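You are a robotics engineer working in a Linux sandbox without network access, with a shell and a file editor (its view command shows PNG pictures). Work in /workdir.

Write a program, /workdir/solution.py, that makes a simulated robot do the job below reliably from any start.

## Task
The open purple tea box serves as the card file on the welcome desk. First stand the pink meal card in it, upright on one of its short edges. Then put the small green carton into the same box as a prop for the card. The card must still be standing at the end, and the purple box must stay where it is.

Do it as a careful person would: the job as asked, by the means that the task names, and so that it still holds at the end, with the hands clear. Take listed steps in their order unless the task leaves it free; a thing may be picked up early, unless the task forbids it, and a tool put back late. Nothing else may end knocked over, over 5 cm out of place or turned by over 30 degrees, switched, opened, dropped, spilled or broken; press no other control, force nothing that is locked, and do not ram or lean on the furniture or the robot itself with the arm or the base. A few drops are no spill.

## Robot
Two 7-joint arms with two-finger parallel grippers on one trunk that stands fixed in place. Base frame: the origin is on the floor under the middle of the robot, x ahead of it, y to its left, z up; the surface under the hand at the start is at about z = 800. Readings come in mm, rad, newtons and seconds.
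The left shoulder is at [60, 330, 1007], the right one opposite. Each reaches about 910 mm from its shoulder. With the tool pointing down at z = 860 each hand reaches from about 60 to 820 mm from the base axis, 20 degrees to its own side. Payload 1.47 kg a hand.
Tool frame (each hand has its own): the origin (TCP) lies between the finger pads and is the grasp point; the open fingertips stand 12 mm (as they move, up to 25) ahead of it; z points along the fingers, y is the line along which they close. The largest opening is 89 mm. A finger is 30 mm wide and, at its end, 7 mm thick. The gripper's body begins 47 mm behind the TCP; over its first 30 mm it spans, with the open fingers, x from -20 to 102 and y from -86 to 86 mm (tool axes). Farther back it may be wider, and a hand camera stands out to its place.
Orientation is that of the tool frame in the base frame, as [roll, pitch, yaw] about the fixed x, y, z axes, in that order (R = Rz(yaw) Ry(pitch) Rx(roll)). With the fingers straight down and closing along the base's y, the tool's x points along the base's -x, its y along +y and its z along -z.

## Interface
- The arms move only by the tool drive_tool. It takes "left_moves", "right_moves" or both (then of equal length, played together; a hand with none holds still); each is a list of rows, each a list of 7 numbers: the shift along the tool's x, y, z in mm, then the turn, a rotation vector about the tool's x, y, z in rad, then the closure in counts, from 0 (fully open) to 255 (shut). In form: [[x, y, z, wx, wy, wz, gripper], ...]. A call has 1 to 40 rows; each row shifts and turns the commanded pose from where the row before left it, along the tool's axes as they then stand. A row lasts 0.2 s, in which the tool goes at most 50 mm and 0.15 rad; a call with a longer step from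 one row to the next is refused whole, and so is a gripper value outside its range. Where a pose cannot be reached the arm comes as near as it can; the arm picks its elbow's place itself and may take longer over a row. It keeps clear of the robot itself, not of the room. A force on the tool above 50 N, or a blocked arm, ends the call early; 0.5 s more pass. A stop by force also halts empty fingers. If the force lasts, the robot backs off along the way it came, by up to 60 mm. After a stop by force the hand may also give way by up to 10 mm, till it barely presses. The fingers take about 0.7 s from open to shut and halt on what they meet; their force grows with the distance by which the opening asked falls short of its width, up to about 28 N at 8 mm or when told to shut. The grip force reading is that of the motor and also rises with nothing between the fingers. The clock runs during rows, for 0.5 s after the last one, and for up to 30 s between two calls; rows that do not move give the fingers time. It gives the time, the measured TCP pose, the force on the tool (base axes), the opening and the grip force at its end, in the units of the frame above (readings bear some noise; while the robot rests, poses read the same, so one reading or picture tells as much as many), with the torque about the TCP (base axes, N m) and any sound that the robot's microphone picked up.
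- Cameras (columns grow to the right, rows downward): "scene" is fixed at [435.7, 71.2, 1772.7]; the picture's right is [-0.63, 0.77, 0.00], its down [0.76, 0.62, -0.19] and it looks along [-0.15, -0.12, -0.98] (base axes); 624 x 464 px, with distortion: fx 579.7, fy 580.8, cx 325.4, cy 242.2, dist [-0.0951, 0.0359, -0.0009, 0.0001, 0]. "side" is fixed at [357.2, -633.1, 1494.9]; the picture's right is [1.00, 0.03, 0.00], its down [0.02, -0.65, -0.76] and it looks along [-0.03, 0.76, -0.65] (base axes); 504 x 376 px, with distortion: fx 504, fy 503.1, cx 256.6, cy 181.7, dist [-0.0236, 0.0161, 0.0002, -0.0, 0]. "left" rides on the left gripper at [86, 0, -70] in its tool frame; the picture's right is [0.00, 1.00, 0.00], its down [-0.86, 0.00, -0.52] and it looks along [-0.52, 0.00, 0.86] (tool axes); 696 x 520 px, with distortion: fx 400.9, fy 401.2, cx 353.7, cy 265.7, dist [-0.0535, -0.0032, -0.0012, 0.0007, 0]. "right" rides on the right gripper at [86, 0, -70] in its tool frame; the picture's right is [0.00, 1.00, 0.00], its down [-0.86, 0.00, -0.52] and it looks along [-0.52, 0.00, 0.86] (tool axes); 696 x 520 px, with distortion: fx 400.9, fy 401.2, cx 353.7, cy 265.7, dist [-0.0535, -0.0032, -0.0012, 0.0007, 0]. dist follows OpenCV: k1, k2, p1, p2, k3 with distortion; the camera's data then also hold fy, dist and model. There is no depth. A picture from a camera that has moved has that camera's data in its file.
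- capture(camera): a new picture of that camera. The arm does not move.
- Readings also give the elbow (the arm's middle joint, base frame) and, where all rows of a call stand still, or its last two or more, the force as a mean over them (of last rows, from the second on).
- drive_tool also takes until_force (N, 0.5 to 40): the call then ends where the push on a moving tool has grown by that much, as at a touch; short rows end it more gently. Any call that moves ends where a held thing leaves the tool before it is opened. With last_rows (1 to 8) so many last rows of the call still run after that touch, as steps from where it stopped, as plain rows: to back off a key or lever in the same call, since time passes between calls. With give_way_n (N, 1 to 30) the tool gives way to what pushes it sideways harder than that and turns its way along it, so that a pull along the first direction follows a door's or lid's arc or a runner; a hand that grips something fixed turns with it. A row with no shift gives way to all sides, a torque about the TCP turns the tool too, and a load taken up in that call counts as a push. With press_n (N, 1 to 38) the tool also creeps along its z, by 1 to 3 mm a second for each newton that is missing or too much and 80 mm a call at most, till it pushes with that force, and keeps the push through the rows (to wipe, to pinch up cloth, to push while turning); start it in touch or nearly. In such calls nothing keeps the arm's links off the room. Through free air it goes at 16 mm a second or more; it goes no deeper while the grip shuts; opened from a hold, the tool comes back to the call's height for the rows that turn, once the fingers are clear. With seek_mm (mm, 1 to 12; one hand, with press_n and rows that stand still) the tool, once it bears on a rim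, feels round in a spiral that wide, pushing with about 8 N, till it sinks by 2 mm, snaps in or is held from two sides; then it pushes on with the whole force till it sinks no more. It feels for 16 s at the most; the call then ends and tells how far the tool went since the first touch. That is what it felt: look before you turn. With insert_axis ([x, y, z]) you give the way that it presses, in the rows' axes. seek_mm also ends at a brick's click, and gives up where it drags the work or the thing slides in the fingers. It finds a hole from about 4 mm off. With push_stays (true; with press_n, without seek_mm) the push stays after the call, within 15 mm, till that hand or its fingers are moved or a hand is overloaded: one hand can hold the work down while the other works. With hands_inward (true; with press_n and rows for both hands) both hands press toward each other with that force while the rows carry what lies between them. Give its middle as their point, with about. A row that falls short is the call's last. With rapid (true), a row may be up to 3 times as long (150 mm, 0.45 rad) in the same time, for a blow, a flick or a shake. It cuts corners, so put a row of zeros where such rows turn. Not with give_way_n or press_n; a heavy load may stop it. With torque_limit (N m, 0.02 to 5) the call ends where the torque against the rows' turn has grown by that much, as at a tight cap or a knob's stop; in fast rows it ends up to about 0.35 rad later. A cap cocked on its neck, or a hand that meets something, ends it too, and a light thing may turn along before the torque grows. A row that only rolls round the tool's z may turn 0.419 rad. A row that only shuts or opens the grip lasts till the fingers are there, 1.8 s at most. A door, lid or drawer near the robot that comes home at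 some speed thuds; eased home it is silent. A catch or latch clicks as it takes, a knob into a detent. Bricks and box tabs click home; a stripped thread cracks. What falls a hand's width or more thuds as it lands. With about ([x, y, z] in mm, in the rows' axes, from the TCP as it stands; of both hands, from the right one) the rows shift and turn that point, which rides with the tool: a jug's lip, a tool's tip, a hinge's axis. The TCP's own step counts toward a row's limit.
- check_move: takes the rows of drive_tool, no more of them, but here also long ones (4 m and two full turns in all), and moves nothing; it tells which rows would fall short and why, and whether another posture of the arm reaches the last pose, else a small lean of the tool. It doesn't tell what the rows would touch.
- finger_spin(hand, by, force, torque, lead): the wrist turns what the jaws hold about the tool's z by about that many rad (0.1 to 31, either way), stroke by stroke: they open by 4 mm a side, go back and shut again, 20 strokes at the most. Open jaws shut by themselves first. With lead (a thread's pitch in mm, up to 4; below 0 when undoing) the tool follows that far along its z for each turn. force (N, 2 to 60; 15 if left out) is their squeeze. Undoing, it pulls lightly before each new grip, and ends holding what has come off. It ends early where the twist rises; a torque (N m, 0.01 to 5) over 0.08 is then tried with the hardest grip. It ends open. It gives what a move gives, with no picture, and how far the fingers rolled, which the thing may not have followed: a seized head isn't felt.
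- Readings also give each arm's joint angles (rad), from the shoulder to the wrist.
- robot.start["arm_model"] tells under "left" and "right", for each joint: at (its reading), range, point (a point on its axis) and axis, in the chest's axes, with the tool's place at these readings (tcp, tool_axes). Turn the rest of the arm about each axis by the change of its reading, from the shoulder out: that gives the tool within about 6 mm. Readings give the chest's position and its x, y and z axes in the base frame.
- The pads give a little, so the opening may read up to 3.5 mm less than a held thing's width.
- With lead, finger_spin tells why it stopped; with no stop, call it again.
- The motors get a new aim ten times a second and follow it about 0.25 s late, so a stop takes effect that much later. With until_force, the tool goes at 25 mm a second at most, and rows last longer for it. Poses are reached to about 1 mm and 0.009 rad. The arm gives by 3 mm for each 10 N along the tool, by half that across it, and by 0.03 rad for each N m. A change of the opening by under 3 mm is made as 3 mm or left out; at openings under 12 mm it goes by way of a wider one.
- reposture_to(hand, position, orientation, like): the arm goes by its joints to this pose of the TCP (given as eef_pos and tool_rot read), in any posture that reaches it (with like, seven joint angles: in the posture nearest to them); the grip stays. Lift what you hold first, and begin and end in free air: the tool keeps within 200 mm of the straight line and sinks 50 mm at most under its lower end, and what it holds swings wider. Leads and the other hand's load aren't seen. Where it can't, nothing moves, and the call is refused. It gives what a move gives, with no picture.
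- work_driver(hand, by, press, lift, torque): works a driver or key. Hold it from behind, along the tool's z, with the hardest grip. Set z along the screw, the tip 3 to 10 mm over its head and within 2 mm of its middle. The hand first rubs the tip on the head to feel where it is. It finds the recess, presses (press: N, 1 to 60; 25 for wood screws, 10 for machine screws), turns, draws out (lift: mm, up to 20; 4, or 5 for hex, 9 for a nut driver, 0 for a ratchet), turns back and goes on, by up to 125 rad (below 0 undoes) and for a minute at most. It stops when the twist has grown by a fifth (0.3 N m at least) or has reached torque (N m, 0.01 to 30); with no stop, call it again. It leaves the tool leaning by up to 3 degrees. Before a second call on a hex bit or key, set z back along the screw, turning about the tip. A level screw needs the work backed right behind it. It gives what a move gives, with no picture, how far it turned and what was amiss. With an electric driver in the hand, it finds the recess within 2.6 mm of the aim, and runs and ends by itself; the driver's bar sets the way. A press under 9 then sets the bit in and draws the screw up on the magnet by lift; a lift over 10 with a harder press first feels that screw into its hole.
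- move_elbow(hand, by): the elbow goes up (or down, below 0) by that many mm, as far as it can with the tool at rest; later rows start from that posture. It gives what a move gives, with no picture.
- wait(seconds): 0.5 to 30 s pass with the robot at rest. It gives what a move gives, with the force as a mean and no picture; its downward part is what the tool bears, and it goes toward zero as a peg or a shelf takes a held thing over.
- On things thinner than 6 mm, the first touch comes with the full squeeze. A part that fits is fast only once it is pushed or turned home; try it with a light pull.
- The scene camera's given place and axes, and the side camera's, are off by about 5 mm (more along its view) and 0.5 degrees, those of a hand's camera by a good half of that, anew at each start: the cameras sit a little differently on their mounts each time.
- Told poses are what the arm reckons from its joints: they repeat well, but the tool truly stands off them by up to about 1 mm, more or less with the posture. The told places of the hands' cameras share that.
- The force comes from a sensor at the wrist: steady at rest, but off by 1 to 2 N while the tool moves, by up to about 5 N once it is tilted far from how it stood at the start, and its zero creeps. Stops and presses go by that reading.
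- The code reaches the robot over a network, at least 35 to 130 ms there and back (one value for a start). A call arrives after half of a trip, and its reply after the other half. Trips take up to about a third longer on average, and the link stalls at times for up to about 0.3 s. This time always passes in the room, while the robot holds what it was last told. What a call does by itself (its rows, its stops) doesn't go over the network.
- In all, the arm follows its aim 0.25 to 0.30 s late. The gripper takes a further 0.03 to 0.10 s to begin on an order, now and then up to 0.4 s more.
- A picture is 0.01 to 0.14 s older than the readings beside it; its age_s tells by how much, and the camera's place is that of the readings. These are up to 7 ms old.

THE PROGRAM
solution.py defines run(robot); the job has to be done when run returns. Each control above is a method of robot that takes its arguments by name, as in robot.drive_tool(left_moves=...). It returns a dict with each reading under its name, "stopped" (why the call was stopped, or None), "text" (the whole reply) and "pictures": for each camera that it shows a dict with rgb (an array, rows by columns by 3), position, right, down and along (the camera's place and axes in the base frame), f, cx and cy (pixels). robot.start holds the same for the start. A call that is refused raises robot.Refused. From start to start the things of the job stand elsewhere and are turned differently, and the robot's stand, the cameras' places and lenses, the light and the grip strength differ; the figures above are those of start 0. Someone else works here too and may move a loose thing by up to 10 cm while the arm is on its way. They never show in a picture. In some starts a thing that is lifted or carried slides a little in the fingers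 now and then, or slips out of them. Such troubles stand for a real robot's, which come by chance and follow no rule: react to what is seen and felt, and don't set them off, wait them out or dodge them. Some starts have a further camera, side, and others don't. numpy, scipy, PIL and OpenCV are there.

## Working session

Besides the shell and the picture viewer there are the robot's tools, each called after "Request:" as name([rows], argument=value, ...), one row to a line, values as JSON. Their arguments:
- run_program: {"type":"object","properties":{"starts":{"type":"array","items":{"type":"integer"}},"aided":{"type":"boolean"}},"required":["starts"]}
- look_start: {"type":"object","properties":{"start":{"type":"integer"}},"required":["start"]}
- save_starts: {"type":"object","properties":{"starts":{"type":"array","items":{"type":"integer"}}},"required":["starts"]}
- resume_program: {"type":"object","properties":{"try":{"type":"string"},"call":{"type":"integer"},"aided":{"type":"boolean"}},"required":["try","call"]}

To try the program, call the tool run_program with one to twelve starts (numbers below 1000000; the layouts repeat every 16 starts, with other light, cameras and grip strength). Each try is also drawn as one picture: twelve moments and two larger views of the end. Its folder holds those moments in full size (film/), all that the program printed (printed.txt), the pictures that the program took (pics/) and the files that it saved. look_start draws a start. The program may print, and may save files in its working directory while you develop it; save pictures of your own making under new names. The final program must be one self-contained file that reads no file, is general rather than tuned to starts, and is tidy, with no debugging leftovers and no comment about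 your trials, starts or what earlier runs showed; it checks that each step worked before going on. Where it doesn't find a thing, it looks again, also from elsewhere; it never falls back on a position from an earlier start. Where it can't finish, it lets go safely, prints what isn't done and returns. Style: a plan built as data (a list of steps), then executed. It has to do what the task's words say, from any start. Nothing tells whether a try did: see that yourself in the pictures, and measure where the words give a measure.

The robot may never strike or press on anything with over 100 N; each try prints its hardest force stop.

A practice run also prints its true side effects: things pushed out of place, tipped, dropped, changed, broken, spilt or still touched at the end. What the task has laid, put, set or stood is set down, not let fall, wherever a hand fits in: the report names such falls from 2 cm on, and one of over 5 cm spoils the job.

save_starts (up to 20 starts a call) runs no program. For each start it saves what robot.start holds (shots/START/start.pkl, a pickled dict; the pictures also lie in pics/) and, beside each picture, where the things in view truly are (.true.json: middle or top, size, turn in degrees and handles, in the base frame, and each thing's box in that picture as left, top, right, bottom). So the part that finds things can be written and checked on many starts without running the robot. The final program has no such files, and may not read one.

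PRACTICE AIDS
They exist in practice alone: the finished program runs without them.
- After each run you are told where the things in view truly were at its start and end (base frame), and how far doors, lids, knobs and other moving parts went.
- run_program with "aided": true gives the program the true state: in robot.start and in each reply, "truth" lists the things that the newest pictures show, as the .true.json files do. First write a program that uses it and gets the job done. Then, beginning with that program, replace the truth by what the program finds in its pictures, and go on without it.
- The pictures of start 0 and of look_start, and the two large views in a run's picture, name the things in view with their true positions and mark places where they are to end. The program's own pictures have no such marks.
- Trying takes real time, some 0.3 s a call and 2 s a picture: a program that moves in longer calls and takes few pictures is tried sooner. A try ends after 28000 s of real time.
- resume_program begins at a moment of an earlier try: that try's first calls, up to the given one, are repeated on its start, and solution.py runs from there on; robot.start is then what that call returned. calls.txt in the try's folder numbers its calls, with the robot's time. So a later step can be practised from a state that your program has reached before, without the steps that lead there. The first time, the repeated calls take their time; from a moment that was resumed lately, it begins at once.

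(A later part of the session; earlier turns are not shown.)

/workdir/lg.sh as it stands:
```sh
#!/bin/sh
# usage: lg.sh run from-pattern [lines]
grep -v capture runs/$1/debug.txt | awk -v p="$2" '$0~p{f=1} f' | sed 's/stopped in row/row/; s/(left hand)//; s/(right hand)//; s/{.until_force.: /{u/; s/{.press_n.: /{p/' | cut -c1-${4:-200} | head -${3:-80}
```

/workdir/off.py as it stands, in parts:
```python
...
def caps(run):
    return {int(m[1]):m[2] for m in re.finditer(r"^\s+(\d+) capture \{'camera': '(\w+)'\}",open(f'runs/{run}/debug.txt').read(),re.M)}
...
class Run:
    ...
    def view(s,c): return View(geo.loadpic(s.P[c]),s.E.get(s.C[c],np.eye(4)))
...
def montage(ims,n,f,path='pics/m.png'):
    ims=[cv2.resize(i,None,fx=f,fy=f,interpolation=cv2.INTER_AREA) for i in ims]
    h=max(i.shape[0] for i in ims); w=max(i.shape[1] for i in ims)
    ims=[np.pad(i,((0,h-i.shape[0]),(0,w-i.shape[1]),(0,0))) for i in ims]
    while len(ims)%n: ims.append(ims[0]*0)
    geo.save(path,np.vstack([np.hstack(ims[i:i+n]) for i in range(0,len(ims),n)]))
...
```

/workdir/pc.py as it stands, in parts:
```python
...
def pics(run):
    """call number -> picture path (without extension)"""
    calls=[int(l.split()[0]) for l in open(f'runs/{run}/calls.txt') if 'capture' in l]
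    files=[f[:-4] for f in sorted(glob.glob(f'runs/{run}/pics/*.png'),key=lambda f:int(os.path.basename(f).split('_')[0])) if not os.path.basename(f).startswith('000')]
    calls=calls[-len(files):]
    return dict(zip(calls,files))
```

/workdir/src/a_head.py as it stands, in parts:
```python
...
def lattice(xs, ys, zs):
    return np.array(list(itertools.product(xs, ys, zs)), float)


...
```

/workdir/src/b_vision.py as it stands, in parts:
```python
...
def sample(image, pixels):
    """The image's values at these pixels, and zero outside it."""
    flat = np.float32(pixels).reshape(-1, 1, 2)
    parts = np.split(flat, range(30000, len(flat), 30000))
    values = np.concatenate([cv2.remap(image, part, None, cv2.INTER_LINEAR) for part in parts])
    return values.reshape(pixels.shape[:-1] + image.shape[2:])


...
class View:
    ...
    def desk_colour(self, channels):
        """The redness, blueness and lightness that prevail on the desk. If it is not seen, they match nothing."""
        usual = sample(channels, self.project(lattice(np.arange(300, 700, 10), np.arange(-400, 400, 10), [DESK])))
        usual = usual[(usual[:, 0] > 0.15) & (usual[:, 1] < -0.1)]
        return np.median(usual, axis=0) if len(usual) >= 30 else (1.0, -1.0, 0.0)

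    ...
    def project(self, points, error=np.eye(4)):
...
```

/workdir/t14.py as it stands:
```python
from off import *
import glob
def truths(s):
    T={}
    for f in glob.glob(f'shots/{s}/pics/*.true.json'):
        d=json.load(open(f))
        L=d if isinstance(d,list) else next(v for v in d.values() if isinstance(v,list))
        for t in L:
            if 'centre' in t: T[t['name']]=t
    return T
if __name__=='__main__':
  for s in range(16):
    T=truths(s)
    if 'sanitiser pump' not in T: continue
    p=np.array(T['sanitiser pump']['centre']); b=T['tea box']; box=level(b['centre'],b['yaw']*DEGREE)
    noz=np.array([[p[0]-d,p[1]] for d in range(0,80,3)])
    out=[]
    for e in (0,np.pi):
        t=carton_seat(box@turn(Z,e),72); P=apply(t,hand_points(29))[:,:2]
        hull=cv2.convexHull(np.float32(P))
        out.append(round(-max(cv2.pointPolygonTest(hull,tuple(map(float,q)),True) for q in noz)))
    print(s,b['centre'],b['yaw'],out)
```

Request:
run_program(starts=[76,77,78,79,80,81,82,83,84,85,86,87])

```text
start 76: the program ran to its end; ended at 716 s after 512 calls; force stops 2, the hardest at 50 N; side effects: none; picture: runs/046_start76/film.png
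truly, at the start (base frame, mm): meal card middle [455.0, 135.0, 801.0], turned -64.0 degrees; stock cube box middle [519.0, -241.0, 836.0], turned 141.0 degrees; tea box middle [567.0, -85.0, 839.0], turned -104.0 degrees; ticket tray middle [400.0, -413.0, 810.0], turned -90.0 degrees; rubber stamp middle [580.0, 147.0, 839.0], turned -90.0 degrees; coin middle [420.0, 350.0, 805.0], turned 90.0 degrees
truly, at the end (base frame, mm): meal card middle [539.0, -96.0, 866.0], turned -14.0 degrees; tea box top [567.0, -85.0, 803.0], turned -104.0 degrees; stock cube box middle [568.0, -70.0, 839.0], turned 76.0 degrees; tea box middle [567.0, -85.0, 839.0], turned -104.0 degrees; ticket tray middle [400.0, -413.0, 810.0], turned -90.0 degrees; coin middle [420.0, 450.0, 805.0], turned 90.0 degrees; coin middle [420.0, 400.0, 805.0], turned 90.0 degrees; coin dish middle [420.0, 400.0, 804.0], turned -90.0 degrees; coin middle [420.0, 350.0, 805.0], turned 90.0 degrees; meal ticket printer print button middle [678.0, -405.0, 888.0], slid to -0.0 (shut 0.0, open 4.0)
truly, parts that move: meal ticket printer print button slides from 0 (shut) to 4 (open) mm: -0 at the start, -0 to -0 on the way, -0 at the end; sanitiser pump slides from 0 (shut) to 13 (open) mm: -0 at the start, -0 to -0 on the way, -0 at the end; top welcome desk drawer slides from 0 (shut) to 468 (open) mm: 0 at the start, 0 to 0 on the way, 0 at the end; guest counter reset button slides from 0 (shut) to 4 (open) mm: -0 at the start, -0 to -0 on the way, -0 at the end; guest counter count button slides from 0 (shut) to 4 (open) mm: -0 at the start, -0 to -0 on the way, -0 at the end; meal ticket printer lid turns from 0 (shut) to 100 (open) degrees: -0 at the start, -0 to -0 on the way, -0 at the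 end; middle welcome desk drawer slides from 0 (shut) to 468 (open) mm: 0 at the start, 0 to 0 on the way, 0 at the end
pick up the card: the left hand cannot get to [236.  41. 887.]
pick up the card: the left hand cannot get to [236.  63. 887.]
stand the card in the box: the left hand does not reach the box
stand the card in the box: the left hand does not reach the box
The card stands in the box, and the carton props it.

start 77: the program ran to its end; ended at 301 s after 224 calls; force stops 0; side effects: none; picture: runs/046_start77/film.png
truly, at the start (base frame, mm): meal card middle [374.0, 254.0, 801.0], turned 85.0 degrees; tea box top [569.0, 114.0, 803.0], turned -178.0 degrees; stock cube box middle [487.0, -5.0, 836.0], turned -123.0 degrees; tea box middle [569.0, 114.0, 839.0], turned -178.0 degrees; ticket tray middle [350.0, -235.0, 810.0], turned -90.0 degrees; rubber stamp middle [530.0, 325.0, 839.0], turned -90.0 degrees; coin middle [370.0, 400.0, 805.0], turned 90.0 degrees; sanitiser pump middle [714.0, 90.0, 964.0], slid to -0.0 (shut 0.0, open 13.0)
truly, at the end (base frame, mm): meal card middle [589.0, 90.0, 866.0], turned 92.0 degrees; stock cube box middle [554.0, 110.0, 839.0], turned -178.0 degrees; tea box middle [569.0, 114.0, 839.0], turned -178.0 degrees; coin middle [370.0, 450.0, 805.0], turned 90.0 degrees; coin middle [370.0, 500.0, 805.0], turned 90.0 degrees; coin dish middle [370.0, 450.0, 804.0], turned -90.0 degrees; coin middle [370.0, 400.0, 805.0], turned 90.0 degrees; ticket tray middle [350.0, -235.0, 810.0], turned -90.0 degrees; rubber stamp middle [530.0, 325.0, 839.0], turned -90.0 degrees; meal ticket printer print button middle [628.0, -355.0, 888.0], slid to -0.0 (shut 0.0, open 4.0)
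truly, parts that move: sanitiser pump slides from 0 (shut) to 13 (open) mm: -0 at the start, -0 to -0 on the way, -0 at the end; meal ticket printer print button slides from 0 (shut) to 4 (open) mm: -0 at the start, -0 to -0 on the way, -0 at the end; top welcome desk drawer slides from 0 (shut) to 468 (open) mm: 0 at the start, 0 to 0 on the way, 0 at the end; guest counter reset button slides from 0 (shut) to 4 (open) mm: -0 at the start, -0 to -0 on the way, -0 at the end; guest counter count button slides from 0 (shut) to 4 (open) mm: -0 at the start, -0 to -0 on the way, -0 at the end; meal ticket printer lid turns from 0 (shut) to 100 (open) degrees: -0 at the start, -0 to -0 on the way, -0 at the end
The card stands in the box, and the carton props it.

start 78: the program ran to its end; ended at 295 s after 216 calls; force stops 0; side effects: none; picture: runs/046_start78/film.png
truly, at the start (base frame, mm): meal card middle [402.0, 138.0, 801.0], turned -51.0 degrees; tea box top [556.0, -48.0, 803.0], turned 63.0 degrees; stock cube box middle [417.0, -201.0, 836.0], turned -66.0 degrees; tea box middle [556.0, -48.0, 839.0], turned 63.0 degrees; ticket tray middle [350.0, -367.0, 810.0], turned -90.0 degrees; meal ticket printer print button middle [628.0, -355.0, 888.0], slid to -0.0 (shut 0.0, open 4.0); rubber stamp middle [530.0, 193.0, 839.0], turned -90.0 degrees; sanitiser pump middle [714.0, 90.0, 964.0], slid to -0.0 (shut 0.0, open 13.0); guest counter count button middle [690.0, -128.0, 863.0], slid to -0.0 (shut 0.0, open 4.0); guest counter reset button middle [690.0, -86.0, 863.0], slid to -0.0 (shut 0.0, open 4.0); meal ticket printer lid middle [716.0, -330.0, 892.0], turned to -0.0 degrees (shut 0.0, open 100.0)
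truly, at the end (base frame, mm): meal card middle [542.0, -20.0, 866.0], turned -27.0 degrees; tea box top [556.0, -48.0, 803.0], turned 63.0 degrees; stock cube box middle [548.0, -58.0, 839.0], turned 63.0 degrees; tea box middle [556.0, -48.0, 839.0], turned 63.0 degrees; coin middle [370.0, 450.0, 805.0], turned 90.0 degrees; coin middle [370.0, 500.0, 805.0], turned 90.0 degrees; coin dish middle [370.0, 450.0, 804.0], turned -90.0 degrees; coin middle [370.0, 400.0, 805.0], turned 90.0 degrees; ticket tray middle [350.0, -367.0, 810.0], turned -90.0 degrees; meal ticket printer print button middle [628.0, -355.0, 888.0], slid to -0.0 (shut 0.0, open 4.0)
truly, parts that move: meal ticket printer print button slides from 0 (shut) to 4 (open) mm: -0 at the start, -0 to -0 on the way, -0 at the end; sanitiser pump slides from 0 (shut) to 13 (open) mm: -0 at the start, -0 to -0 on the way, -0 at the end; guest counter count button slides from 0 (shut) to 4 (open) mm: -0 at the start, -0 to -0 on the way, -0 at the end; guest counter reset button slides from 0 (shut) to 4 (open) mm: -0 at the start, -0 to -0 on the way, -0 at the end; meal ticket printer lid turns from 0 (shut) to 100 (open) degrees: -0 at the start, -0 to -0 on the way, -0 at the end; top welcome desk drawer slides from 0 (shut) to 468 (open) mm: 0 at the start, 0 to 0 on the way, 0 at the end
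bring the card within grasp: the right hand cannot look at [402. 143.]
The card stands in the box, and the carton props it.

start 79: the program ran to its end; ended at 269 s after 206 calls; force stops 0; side effects: none; picture: runs/046_start79/film.png
truly, at the start (base frame, mm): meal card middle [330.0, -22.0, 801.0], turned 40.0 degrees; tea box top [578.0, -70.0, 803.0], turned -75.0 degrees; stock cube box middle [366.0, -145.0, 836.0], turned 107.0 degrees; tea box middle [578.0, -70.0, 839.0], turned -75.0 degrees; rubber stamp middle [530.0, 134.0, 839.0], turned -90.0 degrees; sanitiser pump middle [714.0, 90.0, 964.0], slid to -0.0 (shut 0.0, open 13.0); ticket tray middle [350.0, -426.0, 810.0], turned -90.0 degrees; meal ticket printer print button middle [628.0, -355.0, 888.0], slid to -0.0 (shut 0.0, open 4.0)
truly, at the end (base frame, mm): meal card middle [557.0, -94.0, 866.0], turned 15.0 degrees; tea box top [577.0, -70.0, 803.0], turned -75.0 degrees; stock cube box middle [570.0, -56.0, 839.0], turned -75.0 degrees; tea box middle [577.0, -70.0, 839.0], turned -75.0 degrees; ticket tray middle [350.0, -426.0, 810.0], turned -90.0 degrees; coin middle [370.0, 450.0, 805.0], turned 90.0 degrees; coin middle [370.0, 500.0, 805.0], turned 90.0 degrees; coin dish middle [370.0, 450.0, 804.0], turned -90.0 degrees; coin middle [370.0, 400.0, 805.0], turned 90.0 degrees; meal ticket printer print button middle [628.0, -355.0, 888.0], slid to -0.0 (shut 0.0, open 4.0)
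truly, parts that move: sanitiser pump slides from 0 (shut) to 13 (open) mm: -0 at the start, -0 to -0 on the way, -0 at the end; meal ticket printer print button slides from 0 (shut) to 4 (open) mm: -0 at the start, -0 to -0 on the way, -0 at the end; guest counter reset button slides from 0 (shut) to 4 (open) mm: -0 at the start, -0 to -0 on the way, -0 at the end; guest counter count button slides from 0 (shut) to 4 (open) mm: -0 at the start, -0 to -0 on the way, -0 at the end; top welcome desk drawer slides from 0 (shut) to 468 (open) mm: 0 at the start, 0 to 0 on the way, 0 at the end; meal ticket printer lid turns from 0 (shut) to 100 (open) degrees: -0 at the start, -0 to -0 on the way, -0 at the end
The card stands in the box, and the carton props it.

start 80: the program ran to its end; ended at 328 s after 243 calls; force stops 0; side effects: none; picture: runs/046_start80/film.png
truly, at the start (base frame, mm): meal card middle [316.0, 28.0, 801.0], turned -72.0 degrees; tea box top [531.0, 0.0, 803.0], turned 35.0 degrees; stock cube box middle [459.0, -173.0, 836.0], turned -44.0 degrees; tea box middle [531.0, 0.0, 839.0], turned 35.0 degrees; rubber stamp middle [492.0, 180.0, 839.0], turned -90.0 degrees; ticket tray middle [312.0, -380.0, 810.0], turned -90.0 degrees; guest counter count button middle [690.0, -178.0, 863.0], slid to -0.0 (shut 0.0, open 4.0); meal ticket printer print button middle [628.0, -405.0, 888.0], slid to -0.0 (shut 0.0, open 4.0); guest counter reset button middle [690.0, -136.0, 863.0], slid to -0.0 (shut 0.0, open 4.0); sanitiser pump middle [714.0, 40.0, 964.0], slid to -0.0 (shut 0.0, open 13.0); coin middle [370.0, 350.0, 805.0], turned 90.0 degrees; meal ticket printer lid middle [716.0, -380.0, 892.0], turned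 to -0.0 degrees (shut 0.0, open 100.0); coin middle [370.0, 400.0, 805.0], turned 90.0 degrees; coin dish middle [370.0, 400.0, 804.0], turned -90.0 degrees; sanitiser bottle middle [730.0, 40.0, 869.0], turned -90.0 degrees
truly, at the end (base frame, mm): meal card middle [530.0, -31.0, 866.0], turned 125.0 degrees; stock cube box middle [543.0, 9.0, 839.0], turned -145.0 degrees; tea box middle [531.0, 0.0, 839.0], turned 35.0 degrees; coin middle [370.0, 450.0, 805.0], turned 90.0 degrees; ticket tray middle [312.0, -380.0, 810.0], turned -90.0 degrees; coin middle [370.0, 400.0, 805.0], turned 90.0 degrees; coin dish middle [370.0, 400.0, 804.0], turned -90.0 degrees; coin middle [370.0, 350.0, 805.0], turned 90.0 degrees; meal ticket printer print button middle [628.0, -405.0, 888.0], slid to -0.0 (shut 0.0, open 4.0)
truly, parts that move: guest counter count button slides from 0 (shut) to 4 (open) mm: -0 at the start, -0 to -0 on the way, -0 at the end; meal ticket printer print button slides from 0 (shut) to 4 (open) mm: -0 at the start, -0 to -0 on the way, -0 at the end; guest counter reset button slides from 0 (shut) to 4 (open) mm: -0 at the start, -0 to -0 on the way, -0 at the end; sanitiser pump slides from 0 (shut) to 13 (open) mm: -0 at the start, -0 to -0 on the way, -0 at the end; meal ticket printer lid turns from 0 (shut) to 100 (open) degrees: -0 at the start, -0 to -0 on the way, -0 at the end; top welcome desk drawer slides from 0 (shut) to 468 (open) mm: 0 at the start, 0 to 0 on the way, 0 at the end; middle welcome desk drawer slides from 0 (shut) to 468 (open) mm: 0 at the start, 0 to 0 on the way, 0 at the end
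The card stands in the box, and the carton props it.

start 81: the program ran to its end; ended at 290 s after 210 calls; force stops 0; side effects: none; picture: runs/046_start81/film.png
truly, at the start (base frame, mm): meal card middle [336.0, 91.0, 801.0], turned -178.0 degrees; tea box top [595.0, 54.0, 803.0], turned 179.0 degrees; stock cube box middle [385.0, -20.0, 836.0], turned 110.0 degrees; tea box middle [595.0, 54.0, 839.0], turned 179.0 degrees; ticket tray middle [350.0, -246.0, 810.0], turned -90.0 degrees; coin middle [370.0, 350.0, 805.0], turned 90.0 degrees; rubber stamp middle [530.0, 314.0, 839.0], turned -90.0 degrees; coin middle [370.0, 400.0, 805.0], turned 90.0 degrees; coin dish middle [370.0, 400.0, 804.0], turned -90.0 degrees; sanitiser pump middle [714.0, 40.0, 964.0], slid to -0.0 (shut 0.0, open 13.0); guest counter reset button middle [690.0, -136.0, 863.0], slid to -0.0 (shut 0.0, open 4.0); guest counter count button middle [690.0, -178.0, 863.0], slid to -0.0 (shut 0.0, open 4.0); coin middle [370.0, 450.0, 805.0], turned 90.0 degrees
truly, at the end (base frame, mm): meal card middle [616.0, 28.0, 866.0], turned -91.0 degrees; stock cube box middle [582.0, 50.0, 839.0], turned 179.0 degrees; tea box middle [595.0, 54.0, 839.0], turned 179.0 degrees; coin middle [370.0, 450.0, 805.0], turned 90.0 degrees; coin middle [370.0, 400.0, 805.0], turned 90.0 degrees; coin dish middle [370.0, 400.0, 804.0], turned -90.0 degrees; coin middle [370.0, 350.0, 805.0], turned 90.0 degrees; ticket tray middle [350.0, -246.0, 810.0], turned -90.0 degrees; rubber stamp middle [530.0, 314.0, 839.0], turned -90.0 degrees; meal ticket printer print button middle [628.0, -405.0, 888.0], slid to -0.0 (shut 0.0, open 4.0)
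truly, parts that move: sanitiser pump slides from 0 (shut) to 13 (open) mm: -0 at the start, -0 to -0 on the way, -0 at the end; guest counter reset button slides from 0 (shut) to 4 (open) mm: -0 at the start, -0 to -0 on the way, -0 at the end; guest counter count button slides from 0 (shut) to 4 (open) mm: -0 at the start, -0 to -0 on the way, -0 at the end; meal ticket printer print button slides from 0 (shut) to 4 (open) mm: -0 at the start, -0 to -0 on the way, -0 at the end; top welcome desk drawer slides from 0 (shut) to 468 (open) mm: 0 at the start, 0 to 0 on the way, 0 at the end; middle welcome desk drawer slides from 0 (shut) to 468 (open) mm: 0 at the start, 0 to 0 on the way, 0 at the end; meal ticket printer lid turns from 0 (shut) to 100 (open) degrees: -0 at the start, -0 to -0 on the way, -0 at the end
The card stands in the box, and the carton props it.

start 82: the program ran to its end; ended at 267 s after 209 calls; force stops 0; side effects: none; picture: runs/046_start82/film.png
truly, at the start (base frame, mm): meal card middle [404.0, 126.0, 801.0], turned -83.0 degrees; tea box top [527.0, 102.0, 803.0], turned -72.0 degrees; stock cube box middle [458.0, -122.0, 836.0], turned 18.0 degrees; tea box middle [527.0, 102.0, 839.0], turned -72.0 degrees; ticket tray middle [350.0, -249.0, 810.0], turned -90.0 degrees; rubber stamp middle [530.0, 311.0, 839.0], turned -90.0 degrees; coin middle [370.0, 400.0, 805.0], turned 90.0 degrees; meal ticket printer print button middle [628.0, -355.0, 888.0], slid to -0.0 (shut 0.0, open 4.0)
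truly, at the end (base frame, mm): meal card middle [557.0, 91.0, 866.0], turned 18.0 degrees; stock cube box middle [523.0, 115.0, 839.0], turned -72.0 degrees; tea box middle [527.0, 102.0, 839.0], turned -72.0 degrees; coin middle [370.0, 450.0, 805.0], turned 90.0 degrees; coin middle [370.0, 500.0, 805.0], turned 90.0 degrees; coin dish middle [370.0, 450.0, 804.0], turned -90.0 degrees; coin middle [370.0, 400.0, 805.0], turned 90.0 degrees; ticket tray middle [350.0, -249.0, 810.0], turned -90.0 degrees; rubber stamp middle [530.0, 311.0, 839.0], turned -90.0 degrees; meal ticket printer print button middle [628.0, -355.0, 888.0], slid to -0.0 (shut 0.0, open 4.0)
truly, parts that move: meal ticket printer print button slides from 0 (shut) to 4 (open) mm: -0 at the start, -0 to -0 on the way, -0 at the end; sanitiser pump slides from 0 (shut) to 13 (open) mm: -0 at the start, -0 to -0 on the way, -0 at the end; guest counter reset button slides from 0 (shut) to 4 (open) mm: -0 at the start, -0 to -0 on the way, -0 at the end; top welcome desk drawer slides from 0 (shut) to 468 (open) mm: 0 at the start, 0 to 0 on the way, 0 at the end; guest counter count button slides from 0 (shut) to 4 (open) mm: -0 at the start, -0 to -0 on the way, -0 at the end; meal ticket printer lid turns from 0 (shut) to 100 (open) degrees: -0 at the start, -0 to -0 on the way, -0 at the end
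The card stands in the box, and the carton props it.

start 83: the program ran to its end; ended at 278 s after 227 calls; force stops 1, the hardest at 50 N; side effects: none; picture: runs/046_start83/film.png
truly, at the start (base frame, mm): meal card middle [376.0, 58.0, 801.0], turned 26.0 degrees; tea box top [562.0, 28.0, 803.0], turned -94.0 degrees; stock cube box middle [494.0, -159.0, 836.0], turned 36.0 degrees; tea box middle [562.0, 28.0, 839.0], turned -94.0 degrees; rubber stamp middle [580.0, 251.0, 839.0], turned -90.0 degrees; ticket tray middle [400.0, -309.0, 810.0], turned -90.0 degrees; coin middle [420.0, 450.0, 805.0], turned 90.0 degrees; sanitiser pump middle [764.0, 140.0, 964.0], slid to -0.0 (shut 0.0, open 13.0)
truly, at the end (base frame, mm): meal card middle [536.0, 13.0, 866.0], turned -4.0 degrees; stock cube box middle [564.0, 44.0, 839.0], turned -94.0 degrees; tea box middle [562.0, 29.0, 839.0], turned -94.0 degrees; coin middle [420.0, 450.0, 805.0], turned 90.0 degrees; coin middle [420.0, 500.0, 805.0], turned 90.0 degrees; coin dish middle [420.0, 500.0, 804.0], turned -90.0 degrees; ticket tray middle [400.0, -309.0, 810.0], turned -90.0 degrees
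truly, parts that move: sanitiser pump slides from 0 (shut) to 13 (open) mm: -0 at the start, -0 to -0 on the way, -0 at the end; guest counter reset button slides from 0 (shut) to 4 (open) mm: -0 at the start, -0 to -0 on the way, -0 at the end; guest counter count button slides from 0 (shut) to 4 (open) mm: -0 at the start, -0 to -0 on the way, -0 at the end; top welcome desk drawer slides from 0 (shut) to 468 (open) mm: 0 at the start, 0 to 0 on the way, 0 at the end; meal ticket printer print button slides from 0 (shut) to 4 (open) mm: -0 at the start, -0 to -0 on the way, -0 at the end; meal ticket printer lid turns from 0 (shut) to 100 (open) degrees: -0 at the start, -0 to -0 on the way, -0 at the end
The card stands in the box, and the carton props it.

start 84: the program ran to its end; ended at 293 s after 224 calls; force stops 0; side effects: none; picture: runs/046_start84/film.png
truly, at the start (base frame, mm): meal card middle [392.0, 149.0, 801.0], turned 118.0 degrees; tea box top [540.0, 130.0, 803.0], turned 112.0 degrees; stock cube box middle [521.0, -123.0, 836.0], turned -23.0 degrees; tea box middle [540.0, 130.0, 839.0], turned 112.0 degrees; ticket tray middle [400.0, -277.0, 810.0], turned -90.0 degrees; rubber stamp middle [580.0, 283.0, 839.0], turned -90.0 degrees; coin middle [420.0, 400.0, 805.0], turned 90.0 degrees; coin middle [420.0, 450.0, 805.0], turned 90.0 degrees; coin dish middle [420.0, 450.0, 804.0], turned -90.0 degrees; sanitiser pump middle [764.0, 90.0, 964.0], slid to -0.0 (shut 0.0, open 13.0); meal ticket printer print button middle [678.0, -355.0, 888.0], slid to -0.0 (shut 0.0, open 4.0); guest counter count button middle [740.0, -128.0, 863.0], slid to -0.0 (shut 0.0, open 4.0); coin middle [420.0, 500.0, 805.0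], turned 90.0 degrees; guest counter reset button middle [740.0, -86.0, 863.0], slid to -0.0 (shut 0.0, open 4.0)
truly, at the end (base frame, mm): meal card middle [509.0, 139.0, 866.0], turned -158.0 degrees; stock cube box middle [543.0, 116.0, 839.0], turned 112.0 degrees; tea box middle [540.0, 130.0, 839.0], turned 112.0 degrees; coin middle [420.0, 450.0, 805.0], turned 90.0 degrees; coin middle [420.0, 500.0, 805.0], turned 90.0 degrees; coin dish middle [420.0, 450.0, 804.0], turned -90.0 degrees; coin middle [420.0, 400.0, 805.0], turned 90.0 degrees; ticket tray middle [400.0, -277.0, 810.0], turned -90.0 degrees; rubber stamp middle [580.0, 283.0, 839.0], turned -90.0 degrees
truly, parts that move: sanitiser pump slides from 0 (shut) to 13 (open) mm: -0 at the start, -0 to -0 on the way, -0 at the end; meal ticket printer print button slides from 0 (shut) to 4 (open) mm: -0 at the start, -0 to -0 on the way, -0 at the end; guest counter count button slides from 0 (shut) to 4 (open) mm: -0 at the start, -0 to -0 on the way, -0 at the end; guest counter reset button slides from 0 (shut) to 4 (open) mm: -0 at the start, -0 to -0 on the way, -0 at the end; top welcome desk drawer slides from 0 (shut) to 468 (open) mm: 0 at the start, 0 to 0 on the way, 0 at the end; meal ticket printer lid turns from 0 (shut) to 100 (open) degrees: -0 at the start, -0 to -0 on the way, -0 at the end; middle welcome desk drawer slides from 0 (shut) to 468 (open) mm: 0 at the start, 0 to 0 on the way, 0 at the end
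The card stands in the box, and the carton props it.

start 85: the program ran to its end; ended at 255 s after 211 calls; force stops 0; side effects: none; picture: runs/046_start85/film.png
truly, at the start (base frame, mm): meal card middle [380.0, 171.0, 801.0], turned 7.0 degrees; tea box top [574.0, 107.0, 803.0], turned 70.0 degrees; stock cube box middle [439.0, -19.0, 836.0], turned -80.0 degrees; tea box middle [574.0, 107.0, 839.0], turned 70.0 degrees; ticket tray middle [350.0, -200.0, 810.0], turned -90.0 degrees; guest counter reset button middle [690.0, -86.0, 863.0], slid to -0.0 (shut 0.0, open 4.0); guest counter count button middle [690.0, -128.0, 863.0], slid to -0.0 (shut 0.0, open 4.0); sanitiser pump middle [714.0, 90.0, 964.0], slid to -0.0 (shut 0.0, open 13.0); coin middle [370.0, 400.0, 805.0], turned 90.0 degrees; meal ticket printer print button middle [628.0, -355.0, 888.0], slid to -0.0 (shut 0.0, open 4.0); rubber stamp middle [530.0, 360.0, 839.0], turned -90.0 degrees; coin middle [370.0, 450.0, 805.0], turned 90.0 degrees; coin dish middle [370.0, 450.0, 804.0], turned -90.0 degrees
truly, at the end (base frame, mm): meal card middle [557.0, 134.0, 866.0], turned -20.0 degrees; stock cube box middle [568.0, 95.0, 839.0], turned -110.0 degrees; tea box middle [574.0, 107.0, 839.0], turned 70.0 degrees; coin middle [370.0, 450.0, 805.0], turned 90.0 degrees; coin dish middle [370.0, 450.0, 804.0], turned -90.0 degrees; coin middle [370.0, 400.0, 805.0], turned 90.0 degrees; rubber stamp middle [530.0, 360.0, 839.0], turned -90.0 degrees; ticket tray middle [350.0, -200.0, 810.0], turned -90.0 degrees; meal ticket printer print button middle [628.0, -355.0, 888.0], slid to -0.0 (shut 0.0, open 4.0)
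truly, parts that move: guest counter reset button slides from 0 (shut) to 4 (open) mm: -0 at the start, -0 to -0 on the way, -0 at the end; guest counter count button slides from 0 (shut) to 4 (open) mm: -0 at the start, -0 to -0 on the way, -0 at the end; sanitiser pump slides from 0 (shut) to 13 (open) mm: -0 at the start, -0 to -0 on the way, -0 at the end; meal ticket printer print button slides from 0 (shut) to 4 (open) mm: -0 at the start, -0 to -0 on the way, -0 at the end; top welcome desk drawer slides from 0 (shut) to 468 (open) mm: 0 at the start, 0 to 0 on the way, 0 at the end; meal ticket printer lid turns from 0 (shut) to 100 (open) degrees: -0 at the start, -0 to -0 on the way, -0 at the end
The card stands in the box, and the carton props it.

start 86: the program ran to its end; ended at 229 s after 203 calls; force stops 0; side effects: none; picture: runs/046_start86/film.png
truly, at the start (base frame, mm): meal card middle [392.0, 227.0, 801.0], turned 174.0 degrees; tea box top [526.0, 120.0, 803.0], turned -98.0 degrees; stock cube box middle [446.0, -45.0, 836.0], turned -83.0 degrees; tea box middle [526.0, 120.0, 839.0], turned -98.0 degrees; rubber stamp middle [580.0, 241.0, 839.0], turned -90.0 degrees; ticket tray middle [400.0, -319.0, 810.0], turned -90.0 degrees; coin middle [420.0, 450.0, 805.0], turned 90.0 degrees
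truly, at the end (base frame, mm): meal card middle [504.0, 142.0, 866.0], turned 172.0 degrees; stock cube box middle [521.0, 107.0, 839.0], turned -98.0 degrees; tea box middle [526.0, 120.0, 839.0], turned -98.0 degrees; coin middle [420.0, 450.0, 805.0], turned 90.0 degrees; coin middle [420.0, 500.0, 805.0], turned 90.0 degrees; coin dish middle [420.0, 500.0, 804.0], turned -90.0 degrees; coin middle [420.0, 550.0, 805.0], turned 90.0 degrees; ticket tray middle [400.0, -319.0, 810.0], turned -90.0 degrees
truly, parts that move: sanitiser pump slides from 0 (shut) to 13 (open) mm: -0 at the start, -0 to -0 on the way, -0 at the end; top welcome desk drawer slides from 0 (shut) to 468 (open) mm: 0 at the start, 0 to 0 on the way, 0 at the end; guest counter reset button slides from 0 (shut) to 4 (open) mm: -0 at the start, -0 to -0 on the way, -0 at the end; guest counter count button slides from 0 (shut) to 4 (open) mm: -0 at the start, -0 to -0 on the way, -0 at the end; meal ticket printer print button slides from 0 (shut) to 4 (open) mm: -0 at the start, -0 to -0 on the way, -0 at the end; meal ticket printer lid turns from 0 (shut) to 100 (open) degrees: -0 at the start, -0 to -0 on the way, -0 at the end
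The card stands in the box, and the carton props it.

start 87: the program ran to its end; ended at 235 s after 215 calls; force stops 0; side effects: none; picture: runs/046_start87/film.png
truly, at the start (base frame, mm): meal card middle [293.0, 99.0, 801.0], turned -86.0 degrees; tea box top [525.0, 68.0, 803.0], turned 127.0 degrees; stock cube box middle [437.0, -53.0, 836.0], turned -21.0 degrees; tea box middle [525.0, 68.0, 839.0], turned 127.0 degrees; rubber stamp middle [530.0, 211.0, 839.0], turned -90.0 degrees; coin middle [370.0, 300.0, 805.0], turned 90.0 degrees; coin middle [370.0, 350.0, 805.0], turned 90.0 degrees; coin dish middle [370.0, 350.0, 804.0], turned -90.0 degrees; coin middle [370.0, 400.0, 805.0], turned 90.0 degrees; sanitiser pump middle [714.0, -10.0, 964.0], slid to -0.0 (shut 0.0, open 13.0); ticket tray middle [350.0, -349.0, 810.0], turned -90.0 degrees; guest counter reset button middle [690.0, -186.0, 863.0], slid to -0.0 (shut 0.0, open 4.0); guest counter count button middle [690.0, -228.0, 863.0], slid to -0.0 (shut 0.0, open 4.0); sanitiser bottle middle [730.0, -10.0, 869.0], turned -90.0 degrees
truly, at the end (base frame, mm): meal card middle [293.0, 99.0, 801.0], turned -86.0 degrees; tea box top [525.0, 68.0, 803.0], turned 127.0 degrees; stock cube box middle [437.0, -53.0, 836.0], turned -21.0 degrees; tea box middle [525.0, 68.0, 839.0], turned 127.0 degrees; coin middle [370.0, 400.0, 805.0], turned 90.0 degrees; ticket tray middle [350.0, -349.0, 810.0], turned -90.0 degrees; coin middle [370.0, 350.0, 805.0], turned 90.0 degrees; coin dish middle [370.0, 350.0, 804.0], turned -90.0 degrees; coin middle [370.0, 300.0, 805.0], turned 90.0 degrees; meal ticket printer print button middle [628.0, -455.0, 888.0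], slid to -0.0 (shut 0.0, open 4.0)
truly, parts that move: sanitiser pump slides from 0 (shut) to 13 (open) mm: -0 at the start, -0 to -0 on the way, -0 at the end; guest counter reset button slides from 0 (shut) to 4 (open) mm: -0 at the start, -0 to -0 on the way, -0 at the end; guest counter count button slides from 0 (shut) to 4 (open) mm: -0 at the start, -0 to -0 on the way, -0 at the end; meal ticket printer print button slides from 0 (shut) to 4 (open) mm: -0 at the start, -0 to -0 on the way, -0 at the end; top welcome desk drawer slides from 0 (shut) to 468 (open) mm: 0 at the start, 0 to 0 on the way, 0 at the end
calibrate the left camera: the views of the card do not agree
calibrate the left camera: the views of the card do not agree
calibrate the left camera: the views of the card do not agree
calibrate the left camera: the card cannot be made out
calibrate the left camera: the card cannot be made out
calibrate the left camera: the card cannot be made out
calibrate the left camera: the views of the card do not agree
calibrate the left camera: the card cannot be made out
Not done: calibrate the left camera; find the desk's edge; find the box; bring the card within grasp; pick up the card; stand the card in the box; check the card; pick up the carton; put the carton in the box; check the result; take the hands away
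```

```bash
cd /workdir && ./lg.sh 046_start87 "STEP calibrate the left" 26 170; cat > t31.py <<'E'
from t15 import *
R=Run.__new__(Run); run='046_start87'; R.P=pc.pics(run); R.C=caps(run); R.E={}
ks=[k for k in R.C if R.C[k]=='left'][1:4]; ims=[]
for k in ks: ims.append(geo.gam(np.uint8(R.view(k).rgb),.8))
for k in ks:
    v=R.view(k); ims.append(np.dstack([v.colours['pink']*255]*3))
    logs = np.log(cv2.GaussianBlur(v.rgb, (0, 0), 0.8) + 6); c=np.dstack([logs[..., 0] - logs[..., 1], logs[..., 2] - logs[..., 1], logs.mean(axis=-1)])
    np.set_printoptions(precision=2); print(k,v.desk_colour(c),np.median(sample(c,v.project(lattice(np.arange(270,320,5),np.arange(60,140,5),[802]))),0))
montage(ims,3,.7)
E
python t31.py
```

```text
STEP calibrate the left camera call 36 real 133
    38 r 12  t 38.9 [298.2, -470.4, 1120.7] w 88.9 F [-0.1, -0.1, -0.3] el 1241 
    40 l 10  t 41.9 [286.9, 85.6, 1024.4] w 88.9 F [-0.1, 0.4, 0.0] el 1289 
    43 l 7  t 45.1 [276.9, 86.7, 1009.9] w 88.9 F [-0.1, 0.2, 0.0] el 1287 
    46 l 12  t 48.5 [293.2, 74.6, 1005.0] w 88.9 F [-0.1, 0.4, -0.1] el 1292 
    48 l 2 {u10} t 51.1 [292.3, 74.2, 960.0] w 88.9 F [-0.1, 0.4, 0.1] el 1294 
    51 l 2  t 52.6 [292.7, 74.7, 1004.7] w 88.9 F [-0.1, 0.3, -0.3] el 1292 
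    53 l 12  t 55.8 [306.3, 90.1, 1005.4] w 88.9 F [0.0, 0.4, -0.1] el 1285 
    55 l 1 {u10} t 57.4 [306.2, 89.9, 985.1] w 88.9 F [0.0, 0.4, 0.1] el 1287 
      fit card [296.  102.8 801. ] [ 0.   0.  94.2] [[108.0, 36.0, 0.0]] True
TROUBLE the views of the card do not agree
    58 l 1  t 58.8 [306.8, 90.4, 1004.8] w 88.9 F [-0.1, 0.3, -0.1] el 1286 
    60 l 18  t 63.3 [300.3, 470.6, 1118.3] w 88.9 F [0.0, 0.2, 0.2] el 1211 
STEP calibrate the left camera call 60 real 224
    62 l 10  t 66.9 [287.8, 87.5, 1025.8] w 88.9 F [-0.2, 0.4, 0.1] el 1289 
    65 l 7  t 69.3 [277.2, 87.5, 1009.6] w 88.9 F [-0.3, 0.2, 0.1] el 1287 
    68 l 12  t 73.5 [292.6, 74.3, 1004.5] w 88.9 F [-0.1, 0.5, 0.2] el 1294 
    70 l 2 {u10} t 76.1 [292.4, 74.8, 959.1] w 88.9 F [-0.2, 0.5, 0.0] el 1296 
    73 l 2  t 77.5 [292.3, 74.5, 1004.9] w 88.9 F [-0.2, 0.2, 0.0] el 1294 
    75 l 12  t 80.8 [306.5, 89.4, 1004.9] w 88.9 F [-0.3, 0.3, 0.3] el 1290 
    77 l 1 {u10} t 82.4 [305.3, 89.7, 984.3] w 88.9 F [0.0, 0.5, 0.1] el 1291 
      fit card [295.7 103.  801. ] [ 0.   0.  94.2] [[111.0, 24.0, 0.0]] True
TROUBLE the views of the card do not agree
    80 l 1  t 83.8 [305.6, 89.8, 1004.9] w 88.9 F [0.0, 0.3, -0.1] el 1290 
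    82 l 18  t 88.2 [299.9, 470.1, 1120.4] w 88.9 F [-0.2, 0.3, 0.0] el 1188 
STEP calibrate the left camera call 82 real 307
44 [ 0.27 -0.16  4.13] [0.34 0.24 5.21]
49 [ 0.31 -0.19  4.11] [0.35 0.23 5.24]
56 [ 0.27 -0.17  4.08] [0.29 0.22 5.21]
```

View /workdir/pics/m.png

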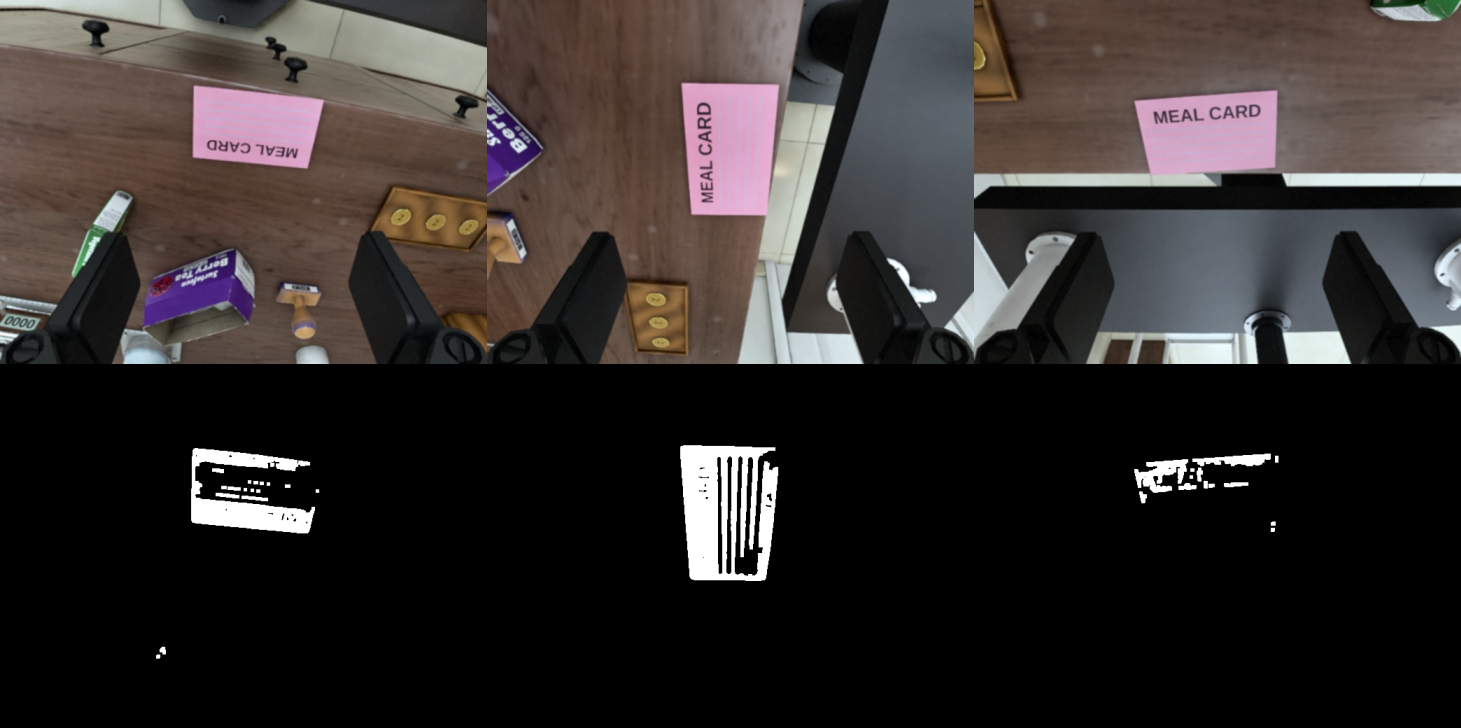

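Request:
save_starts(starts=[1000,1001,1002,1003,1004,1005,1006,1007,1008,1009,1010,1011,1012,1013,1014,1015,1016,1017,1018,1019])

```text
shots/1000: start.pkl, pics/000_scene.true.json, pics/000_right.true.json, pics/000_left.true.json, pics/000_side.true.json
shots/1001: start.pkl, pics/000_scene.true.json, pics/000_right.true.json, pics/000_left.true.json, pics/000_side.true.json
shots/1002: start.pkl, pics/000_scene.true.json, pics/000_right.true.json, pics/000_left.true.json, pics/000_side.true.json
shots/1003: start.pkl, pics/000_scene.true.json, pics/000_right.true.json, pics/000_left.true.json, pics/000_side.true.json
shots/1004: start.pkl, pics/000_scene.true.json, pics/000_right.true.json, pics/000_left.true.json, pics/000_side.true.json
shots/1005: start.pkl, pics/000_scene.true.json, pics/000_right.true.json, pics/000_left.true.json, pics/000_side.true.json
shots/1006: start.pkl, pics/000_scene.true.json, pics/000_right.true.json, pics/000_left.true.json, pics/000_side.true.json
shots/1007: start.pkl, pics/000_scene.true.json, pics/000_right.true.json, pics/000_left.true.json, pics/000_side.true.json
shots/1008: start.pkl, pics/000_scene.true.json, pics/000_right.true.json, pics/000_left.true.json, pics/000_side.true.json
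shots/1009: start.pkl, pics/000_scene.true.json, pics/000_right.true.json, pics/000_left.true.json, pics/000_side.true.json
shots/1010: start.pkl, pics/000_scene.true.json, pics/000_right.true.json, pics/000_left.true.json, pics/000_side.true.json
shots/1011: start.pkl, pics/000_scene.true.json, pics/000_right.true.json, pics/000_left.true.json, pics/000_side.true.json
shots/1012: start.pkl, pics/000_scene.true.json, pics/000_right.true.json, pics/000_left.true.json, pics/000_side.true.json
shots/1013: start.pkl, pics/000_scene.true.json, pics/000_right.true.json, pics/000_left.true.json, pics/000_side.true.json
shots/1014: start.pkl, pics/000_scene.true.json, pics/000_right.true.json, pics/000_left.true.json, pics/000_side.true.json
shots/1015: start.pkl, pics/000_scene.true.json, pics/000_right.true.json, pics/000_left.true.json, pics/000_side.true.json
shots/1016: start.pkl, pics/000_scene.true.json, pics/000_right.true.json, pics/000_left.true.json, pics/000_side.true.json
shots/1017: start.pkl, pics/000_scene.true.json, pics/000_right.true.json, pics/000_left.true.json, pics/000_side.true.json
shots/1018: start.pkl, pics/000_scene.true.json, pics/000_right.true.json, pics/000_left.true.json, pics/000_side.true.json
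shots/1019: start.pkl, pics/000_scene.true.json, pics/000_right.true.json, pics/000_left.true.json, pics/000_side.true.json
```

```bash
cd /workdir && ls shots | sort -n | tr '\n' ' '; ls -R shots/1000; cat t14.py | head -20; cat geo.py | head -40
```

```text
0 1 2 3 4 5 6 7 8 9 10 11 12 13 14 15 1000 1001 1002 1003 1004 1005 1006 1007 1008 1009 1010 1011 1012 1013 1014 1015 1016 1017 1018 1019 shots/1000:
pics
start.pkl

shots/1000/pics:
000_left.json
000_left.png
000_left.true.json
000_right.json
000_right.png
000_right.true.json
000_scene.json
000_scene.png
000_scene.true.json
000_side.json
000_side.png
000_side.true.json
from off import *
import glob
def truths(s):
    T={}
    for f in glob.glob(f'shots/{s}/pics/*.true.json'):
        d=json.load(open(f))
        L=d if isinstance(d,list) else next(v for v in d.values() if isinstance(v,list))
        for t in L:
            if 'centre' in t: T[t['name']]=t
    return T
if __name__=='__main__':
  for s in range(16):
    T=truths(s)
    if 'sanitiser pump' not in T: continue
    p=np.array(T['sanitiser pump']['centre']); b=T['tea box']; box=level(b['centre'],b['yaw']*DEGREE)
    noz=np.array([[p[0]-d,p[1]] for d in range(0,80,3)])
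    out=[]
    for e in (0,np.pi):
        t=carton_seat(box@turn(Z,e),72); P=apply(t,hand_points(29))[:,:2]
        hull=cv2.convexHull(np.float32(P))
import numpy as np, cv2, pickle, json
def load(s): return pickle.load(open(f'shots/{s}/start.pkl','rb'))
def loadpic(path):
    p=json.load(open(path+'.json')); p={k:(np.array(v,float) if isinstance(v,list) else v) for k,v in p.items()}
    p['rgb']=cv2.imread(path+'.png')[...,::-1].copy(); return p
def proj(p,P):
    P=np.asarray(P,float); d=P-p['position']
    z=d@p['along']; x=d@p['right']/z; y=d@p['down']/z
    k1,k2,p1,p2,k3=p.get('dist',[0]*5); r=x*x+y*y
    g=1+k1*r+k2*r*r+k3*r**3
    xd=x*g+2*p1*x*y+p2*(r+2*x*x); yd=y*g+p1*(r+2*y*y)+2*p2*x*y
    u=p['f']*xd+p['cx']; v=p.get('fy',p['f'])*yd+p['cy']
    bad=(z<1)|(r>2.0)
    return np.stack([np.where(bad,-1e4,u),np.where(bad,-1e4,v)],-1)
def ray(p,uv):
    K=np.array([[p['f'],0,p['cx']],[0,p['fy'],p['cy']],[0,0,1.]])
    n=cv2.undistortPoints(np.asarray(uv,float).reshape(-1,1,2),K,np.array(p['dist'],float)).reshape(-1,2)
    return n[:,:1]*p['right']+n[:,1:]*p['down']+p['along']
def onz(p,uv,z):
    r=ray(p,uv); return p['position']+r*((z-p['position'][2])/r[:,2:])
def ortho(p,z,x0,x1,y0,y1,s=1.0,grid=50):
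    xs=np.arange(x1,x0,-s); ys=np.arange(y1,y0,-s)
    X,Y=np.meshgrid(xs,ys,indexing='ij')
    uv=proj(p,np.stack([X,Y,np.full_like(X,z)],-1)).astype(np.float32)
    im=cv2.remap(p['rgb'],uv[...,0],uv[...,1],cv2.INTER_LINEAR)
    if grid:
        for x in np.arange(np.ceil(x0/grid)*grid,x1,grid):
            r=int((x1-x)/s); im[min(r,len(xs)-1),::4]=(0,255,255); cv2.putText(im,str(int(x)),(0,r),0,.35,(255,255,0))
        for y in np.arange(np.ceil(y0/grid)*grid,y1,grid):
            c=int((y1-y)/s); im[::4,min(c,len(ys)-1)]=(0,255,255); cv2.putText(im,str(int(y)),(c,10),0,.35,(255,255,0))
    return im
def save(path,im): cv2.imwrite(path,np.ascontiguousarray(im[...,::-1]))
def gam(im,g=0.6): return (255*(im/255.)**g).astype(np.uint8)
```

Request:
save_starts(starts=[1020,1021,1022,1023,1024,1025,1026,1027,1028,1029,1030,1031,1032,1033,1034,1035,1036,1037,1038,1039])

```text
shots/1020: start.pkl, pics/000_scene.true.json, pics/000_right.true.json, pics/000_left.true.json, pics/000_side.true.json
shots/1021: start.pkl, pics/000_scene.true.json, pics/000_right.true.json, pics/000_left.true.json, pics/000_side.true.json
shots/1022: start.pkl, pics/000_scene.true.json, pics/000_right.true.json, pics/000_left.true.json, pics/000_side.true.json
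shots/1023: start.pkl, pics/000_scene.true.json, pics/000_right.true.json, pics/000_left.true.json, pics/000_side.true.json
shots/1024: start.pkl, pics/000_scene.true.json, pics/000_right.true.json, pics/000_left.true.json, pics/000_side.true.json
shots/1025: start.pkl, pics/000_scene.true.json, pics/000_right.true.json, pics/000_left.true.json, pics/000_side.true.json
shots/1026: start.pkl, pics/000_scene.true.json, pics/000_right.true.json, pics/000_left.true.json, pics/000_side.true.json
shots/1027: start.pkl, pics/000_scene.true.json, pics/000_right.true.json, pics/000_left.true.json, pics/000_side.true.json
shots/1028: start.pkl, pics/000_scene.true.json, pics/000_right.true.json, pics/000_left.true.json, pics/000_side.true.json
shots/1029: start.pkl, pics/000_scene.true.json, pics/000_right.true.json, pics/000_left.true.json, pics/000_side.true.json
shots/1030: start.pkl, pics/000_scene.true.json, pics/000_right.true.json, pics/000_left.true.json, pics/000_side.true.json
shots/1031: start.pkl, pics/000_scene.true.json, pics/000_right.true.json, pics/000_left.true.json, pics/000_side.true.json
shots/1032: start.pkl, pics/000_scene.true.json, pics/000_right.true.json, pics/000_left.true.json, pics/000_side.true.json
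shots/1033: start.pkl, pics/000_scene.true.json, pics/000_right.true.json, pics/000_left.true.json, pics/000_side.true.json
shots/1034: start.pkl, pics/000_scene.true.json, pics/000_right.true.json, pics/000_left.true.json, pics/000_side.true.json
shots/1035: start.pkl, pics/000_scene.true.json, pics/000_right.true.json, pics/000_left.true.json, pics/000_side.true.json
shots/1036: start.pkl, pics/000_scene.true.json, pics/000_right.true.json, pics/000_left.true.json, pics/000_side.true.json
shots/1037: start.pkl, pics/000_scene.true.json, pics/000_right.true.json, pics/000_left.true.json, pics/000_side.true.json
shots/1038: start.pkl, pics/000_scene.true.json, pics/000_right.true.json, pics/000_left.true.json, pics/000_side.true.json
shots/1039: start.pkl, pics/000_scene.true.json, pics/000_right.true.json, pics/000_left.true.json, pics/000_side.true.json
```

Request:
save_starts(starts=[1040,1041,1042,1043,1044,1045,1046,1047,1048,1049,1050,1051,1052,1053,1054,1055,1056,1057,1058,1059])

```text
shots/1040: start.pkl, pics/000_scene.true.json, pics/000_right.true.json, pics/000_left.true.json, pics/000_side.true.json
shots/1041: start.pkl, pics/000_scene.true.json, pics/000_right.true.json, pics/000_left.true.json, pics/000_side.true.json
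shots/1042: start.pkl, pics/000_scene.true.json, pics/000_right.true.json, pics/000_left.true.json, pics/000_side.true.json
shots/1043: start.pkl, pics/000_scene.true.json, pics/000_right.true.json, pics/000_left.true.json, pics/000_side.true.json
shots/1044: start.pkl, pics/000_scene.true.json, pics/000_right.true.json, pics/000_left.true.json, pics/000_side.true.json
shots/1045: start.pkl, pics/000_scene.true.json, pics/000_right.true.json, pics/000_left.true.json, pics/000_side.true.json
shots/1046: start.pkl, pics/000_scene.true.json, pics/000_right.true.json, pics/000_left.true.json, pics/000_side.true.json
shots/1047: start.pkl, pics/000_scene.true.json, pics/000_right.true.json, pics/000_left.true.json, pics/000_side.true.json
shots/1048: start.pkl, pics/000_scene.true.json, pics/000_right.true.json, pics/000_left.true.json, pics/000_side.true.json
shots/1049: start.pkl, pics/000_scene.true.json, pics/000_right.true.json, pics/000_left.true.json, pics/000_side.true.json
shots/1050: start.pkl, pics/000_scene.true.json, pics/000_right.true.json, pics/000_left.true.json, pics/000_side.true.json
shots/1051: start.pkl, pics/000_scene.true.json, pics/000_right.true.json, pics/000_left.true.json, pics/000_side.true.json
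shots/1052: start.pkl, pics/000_scene.true.json, pics/000_right.true.json, pics/000_left.true.json, pics/000_side.true.json
shots/1053: start.pkl, pics/000_scene.true.json, pics/000_right.true.json, pics/000_left.true.json, pics/000_side.true.json
shots/1054: start.pkl, pics/000_scene.true.json, pics/000_right.true.json, pics/000_left.true.json, pics/000_side.true.json
shots/1055: start.pkl, pics/000_scene.true.json, pics/000_right.true.json, pics/000_left.true.json, pics/000_side.true.json
shots/1056: start.pkl, pics/000_scene.true.json, pics/000_right.true.json, pics/000_left.true.json, pics/000_side.true.json
shots/1057: start.pkl, pics/000_scene.true.json, pics/000_right.true.json, pics/000_left.true.json, pics/000_side.true.json
shots/1058: start.pkl, pics/000_scene.true.json, pics/000_right.true.json, pics/000_left.true.json, pics/000_side.true.json
shots/1059: start.pkl, pics/000_scene.true.json, pics/000_right.true.json, pics/000_left.true.json, pics/000_side.true.json
```

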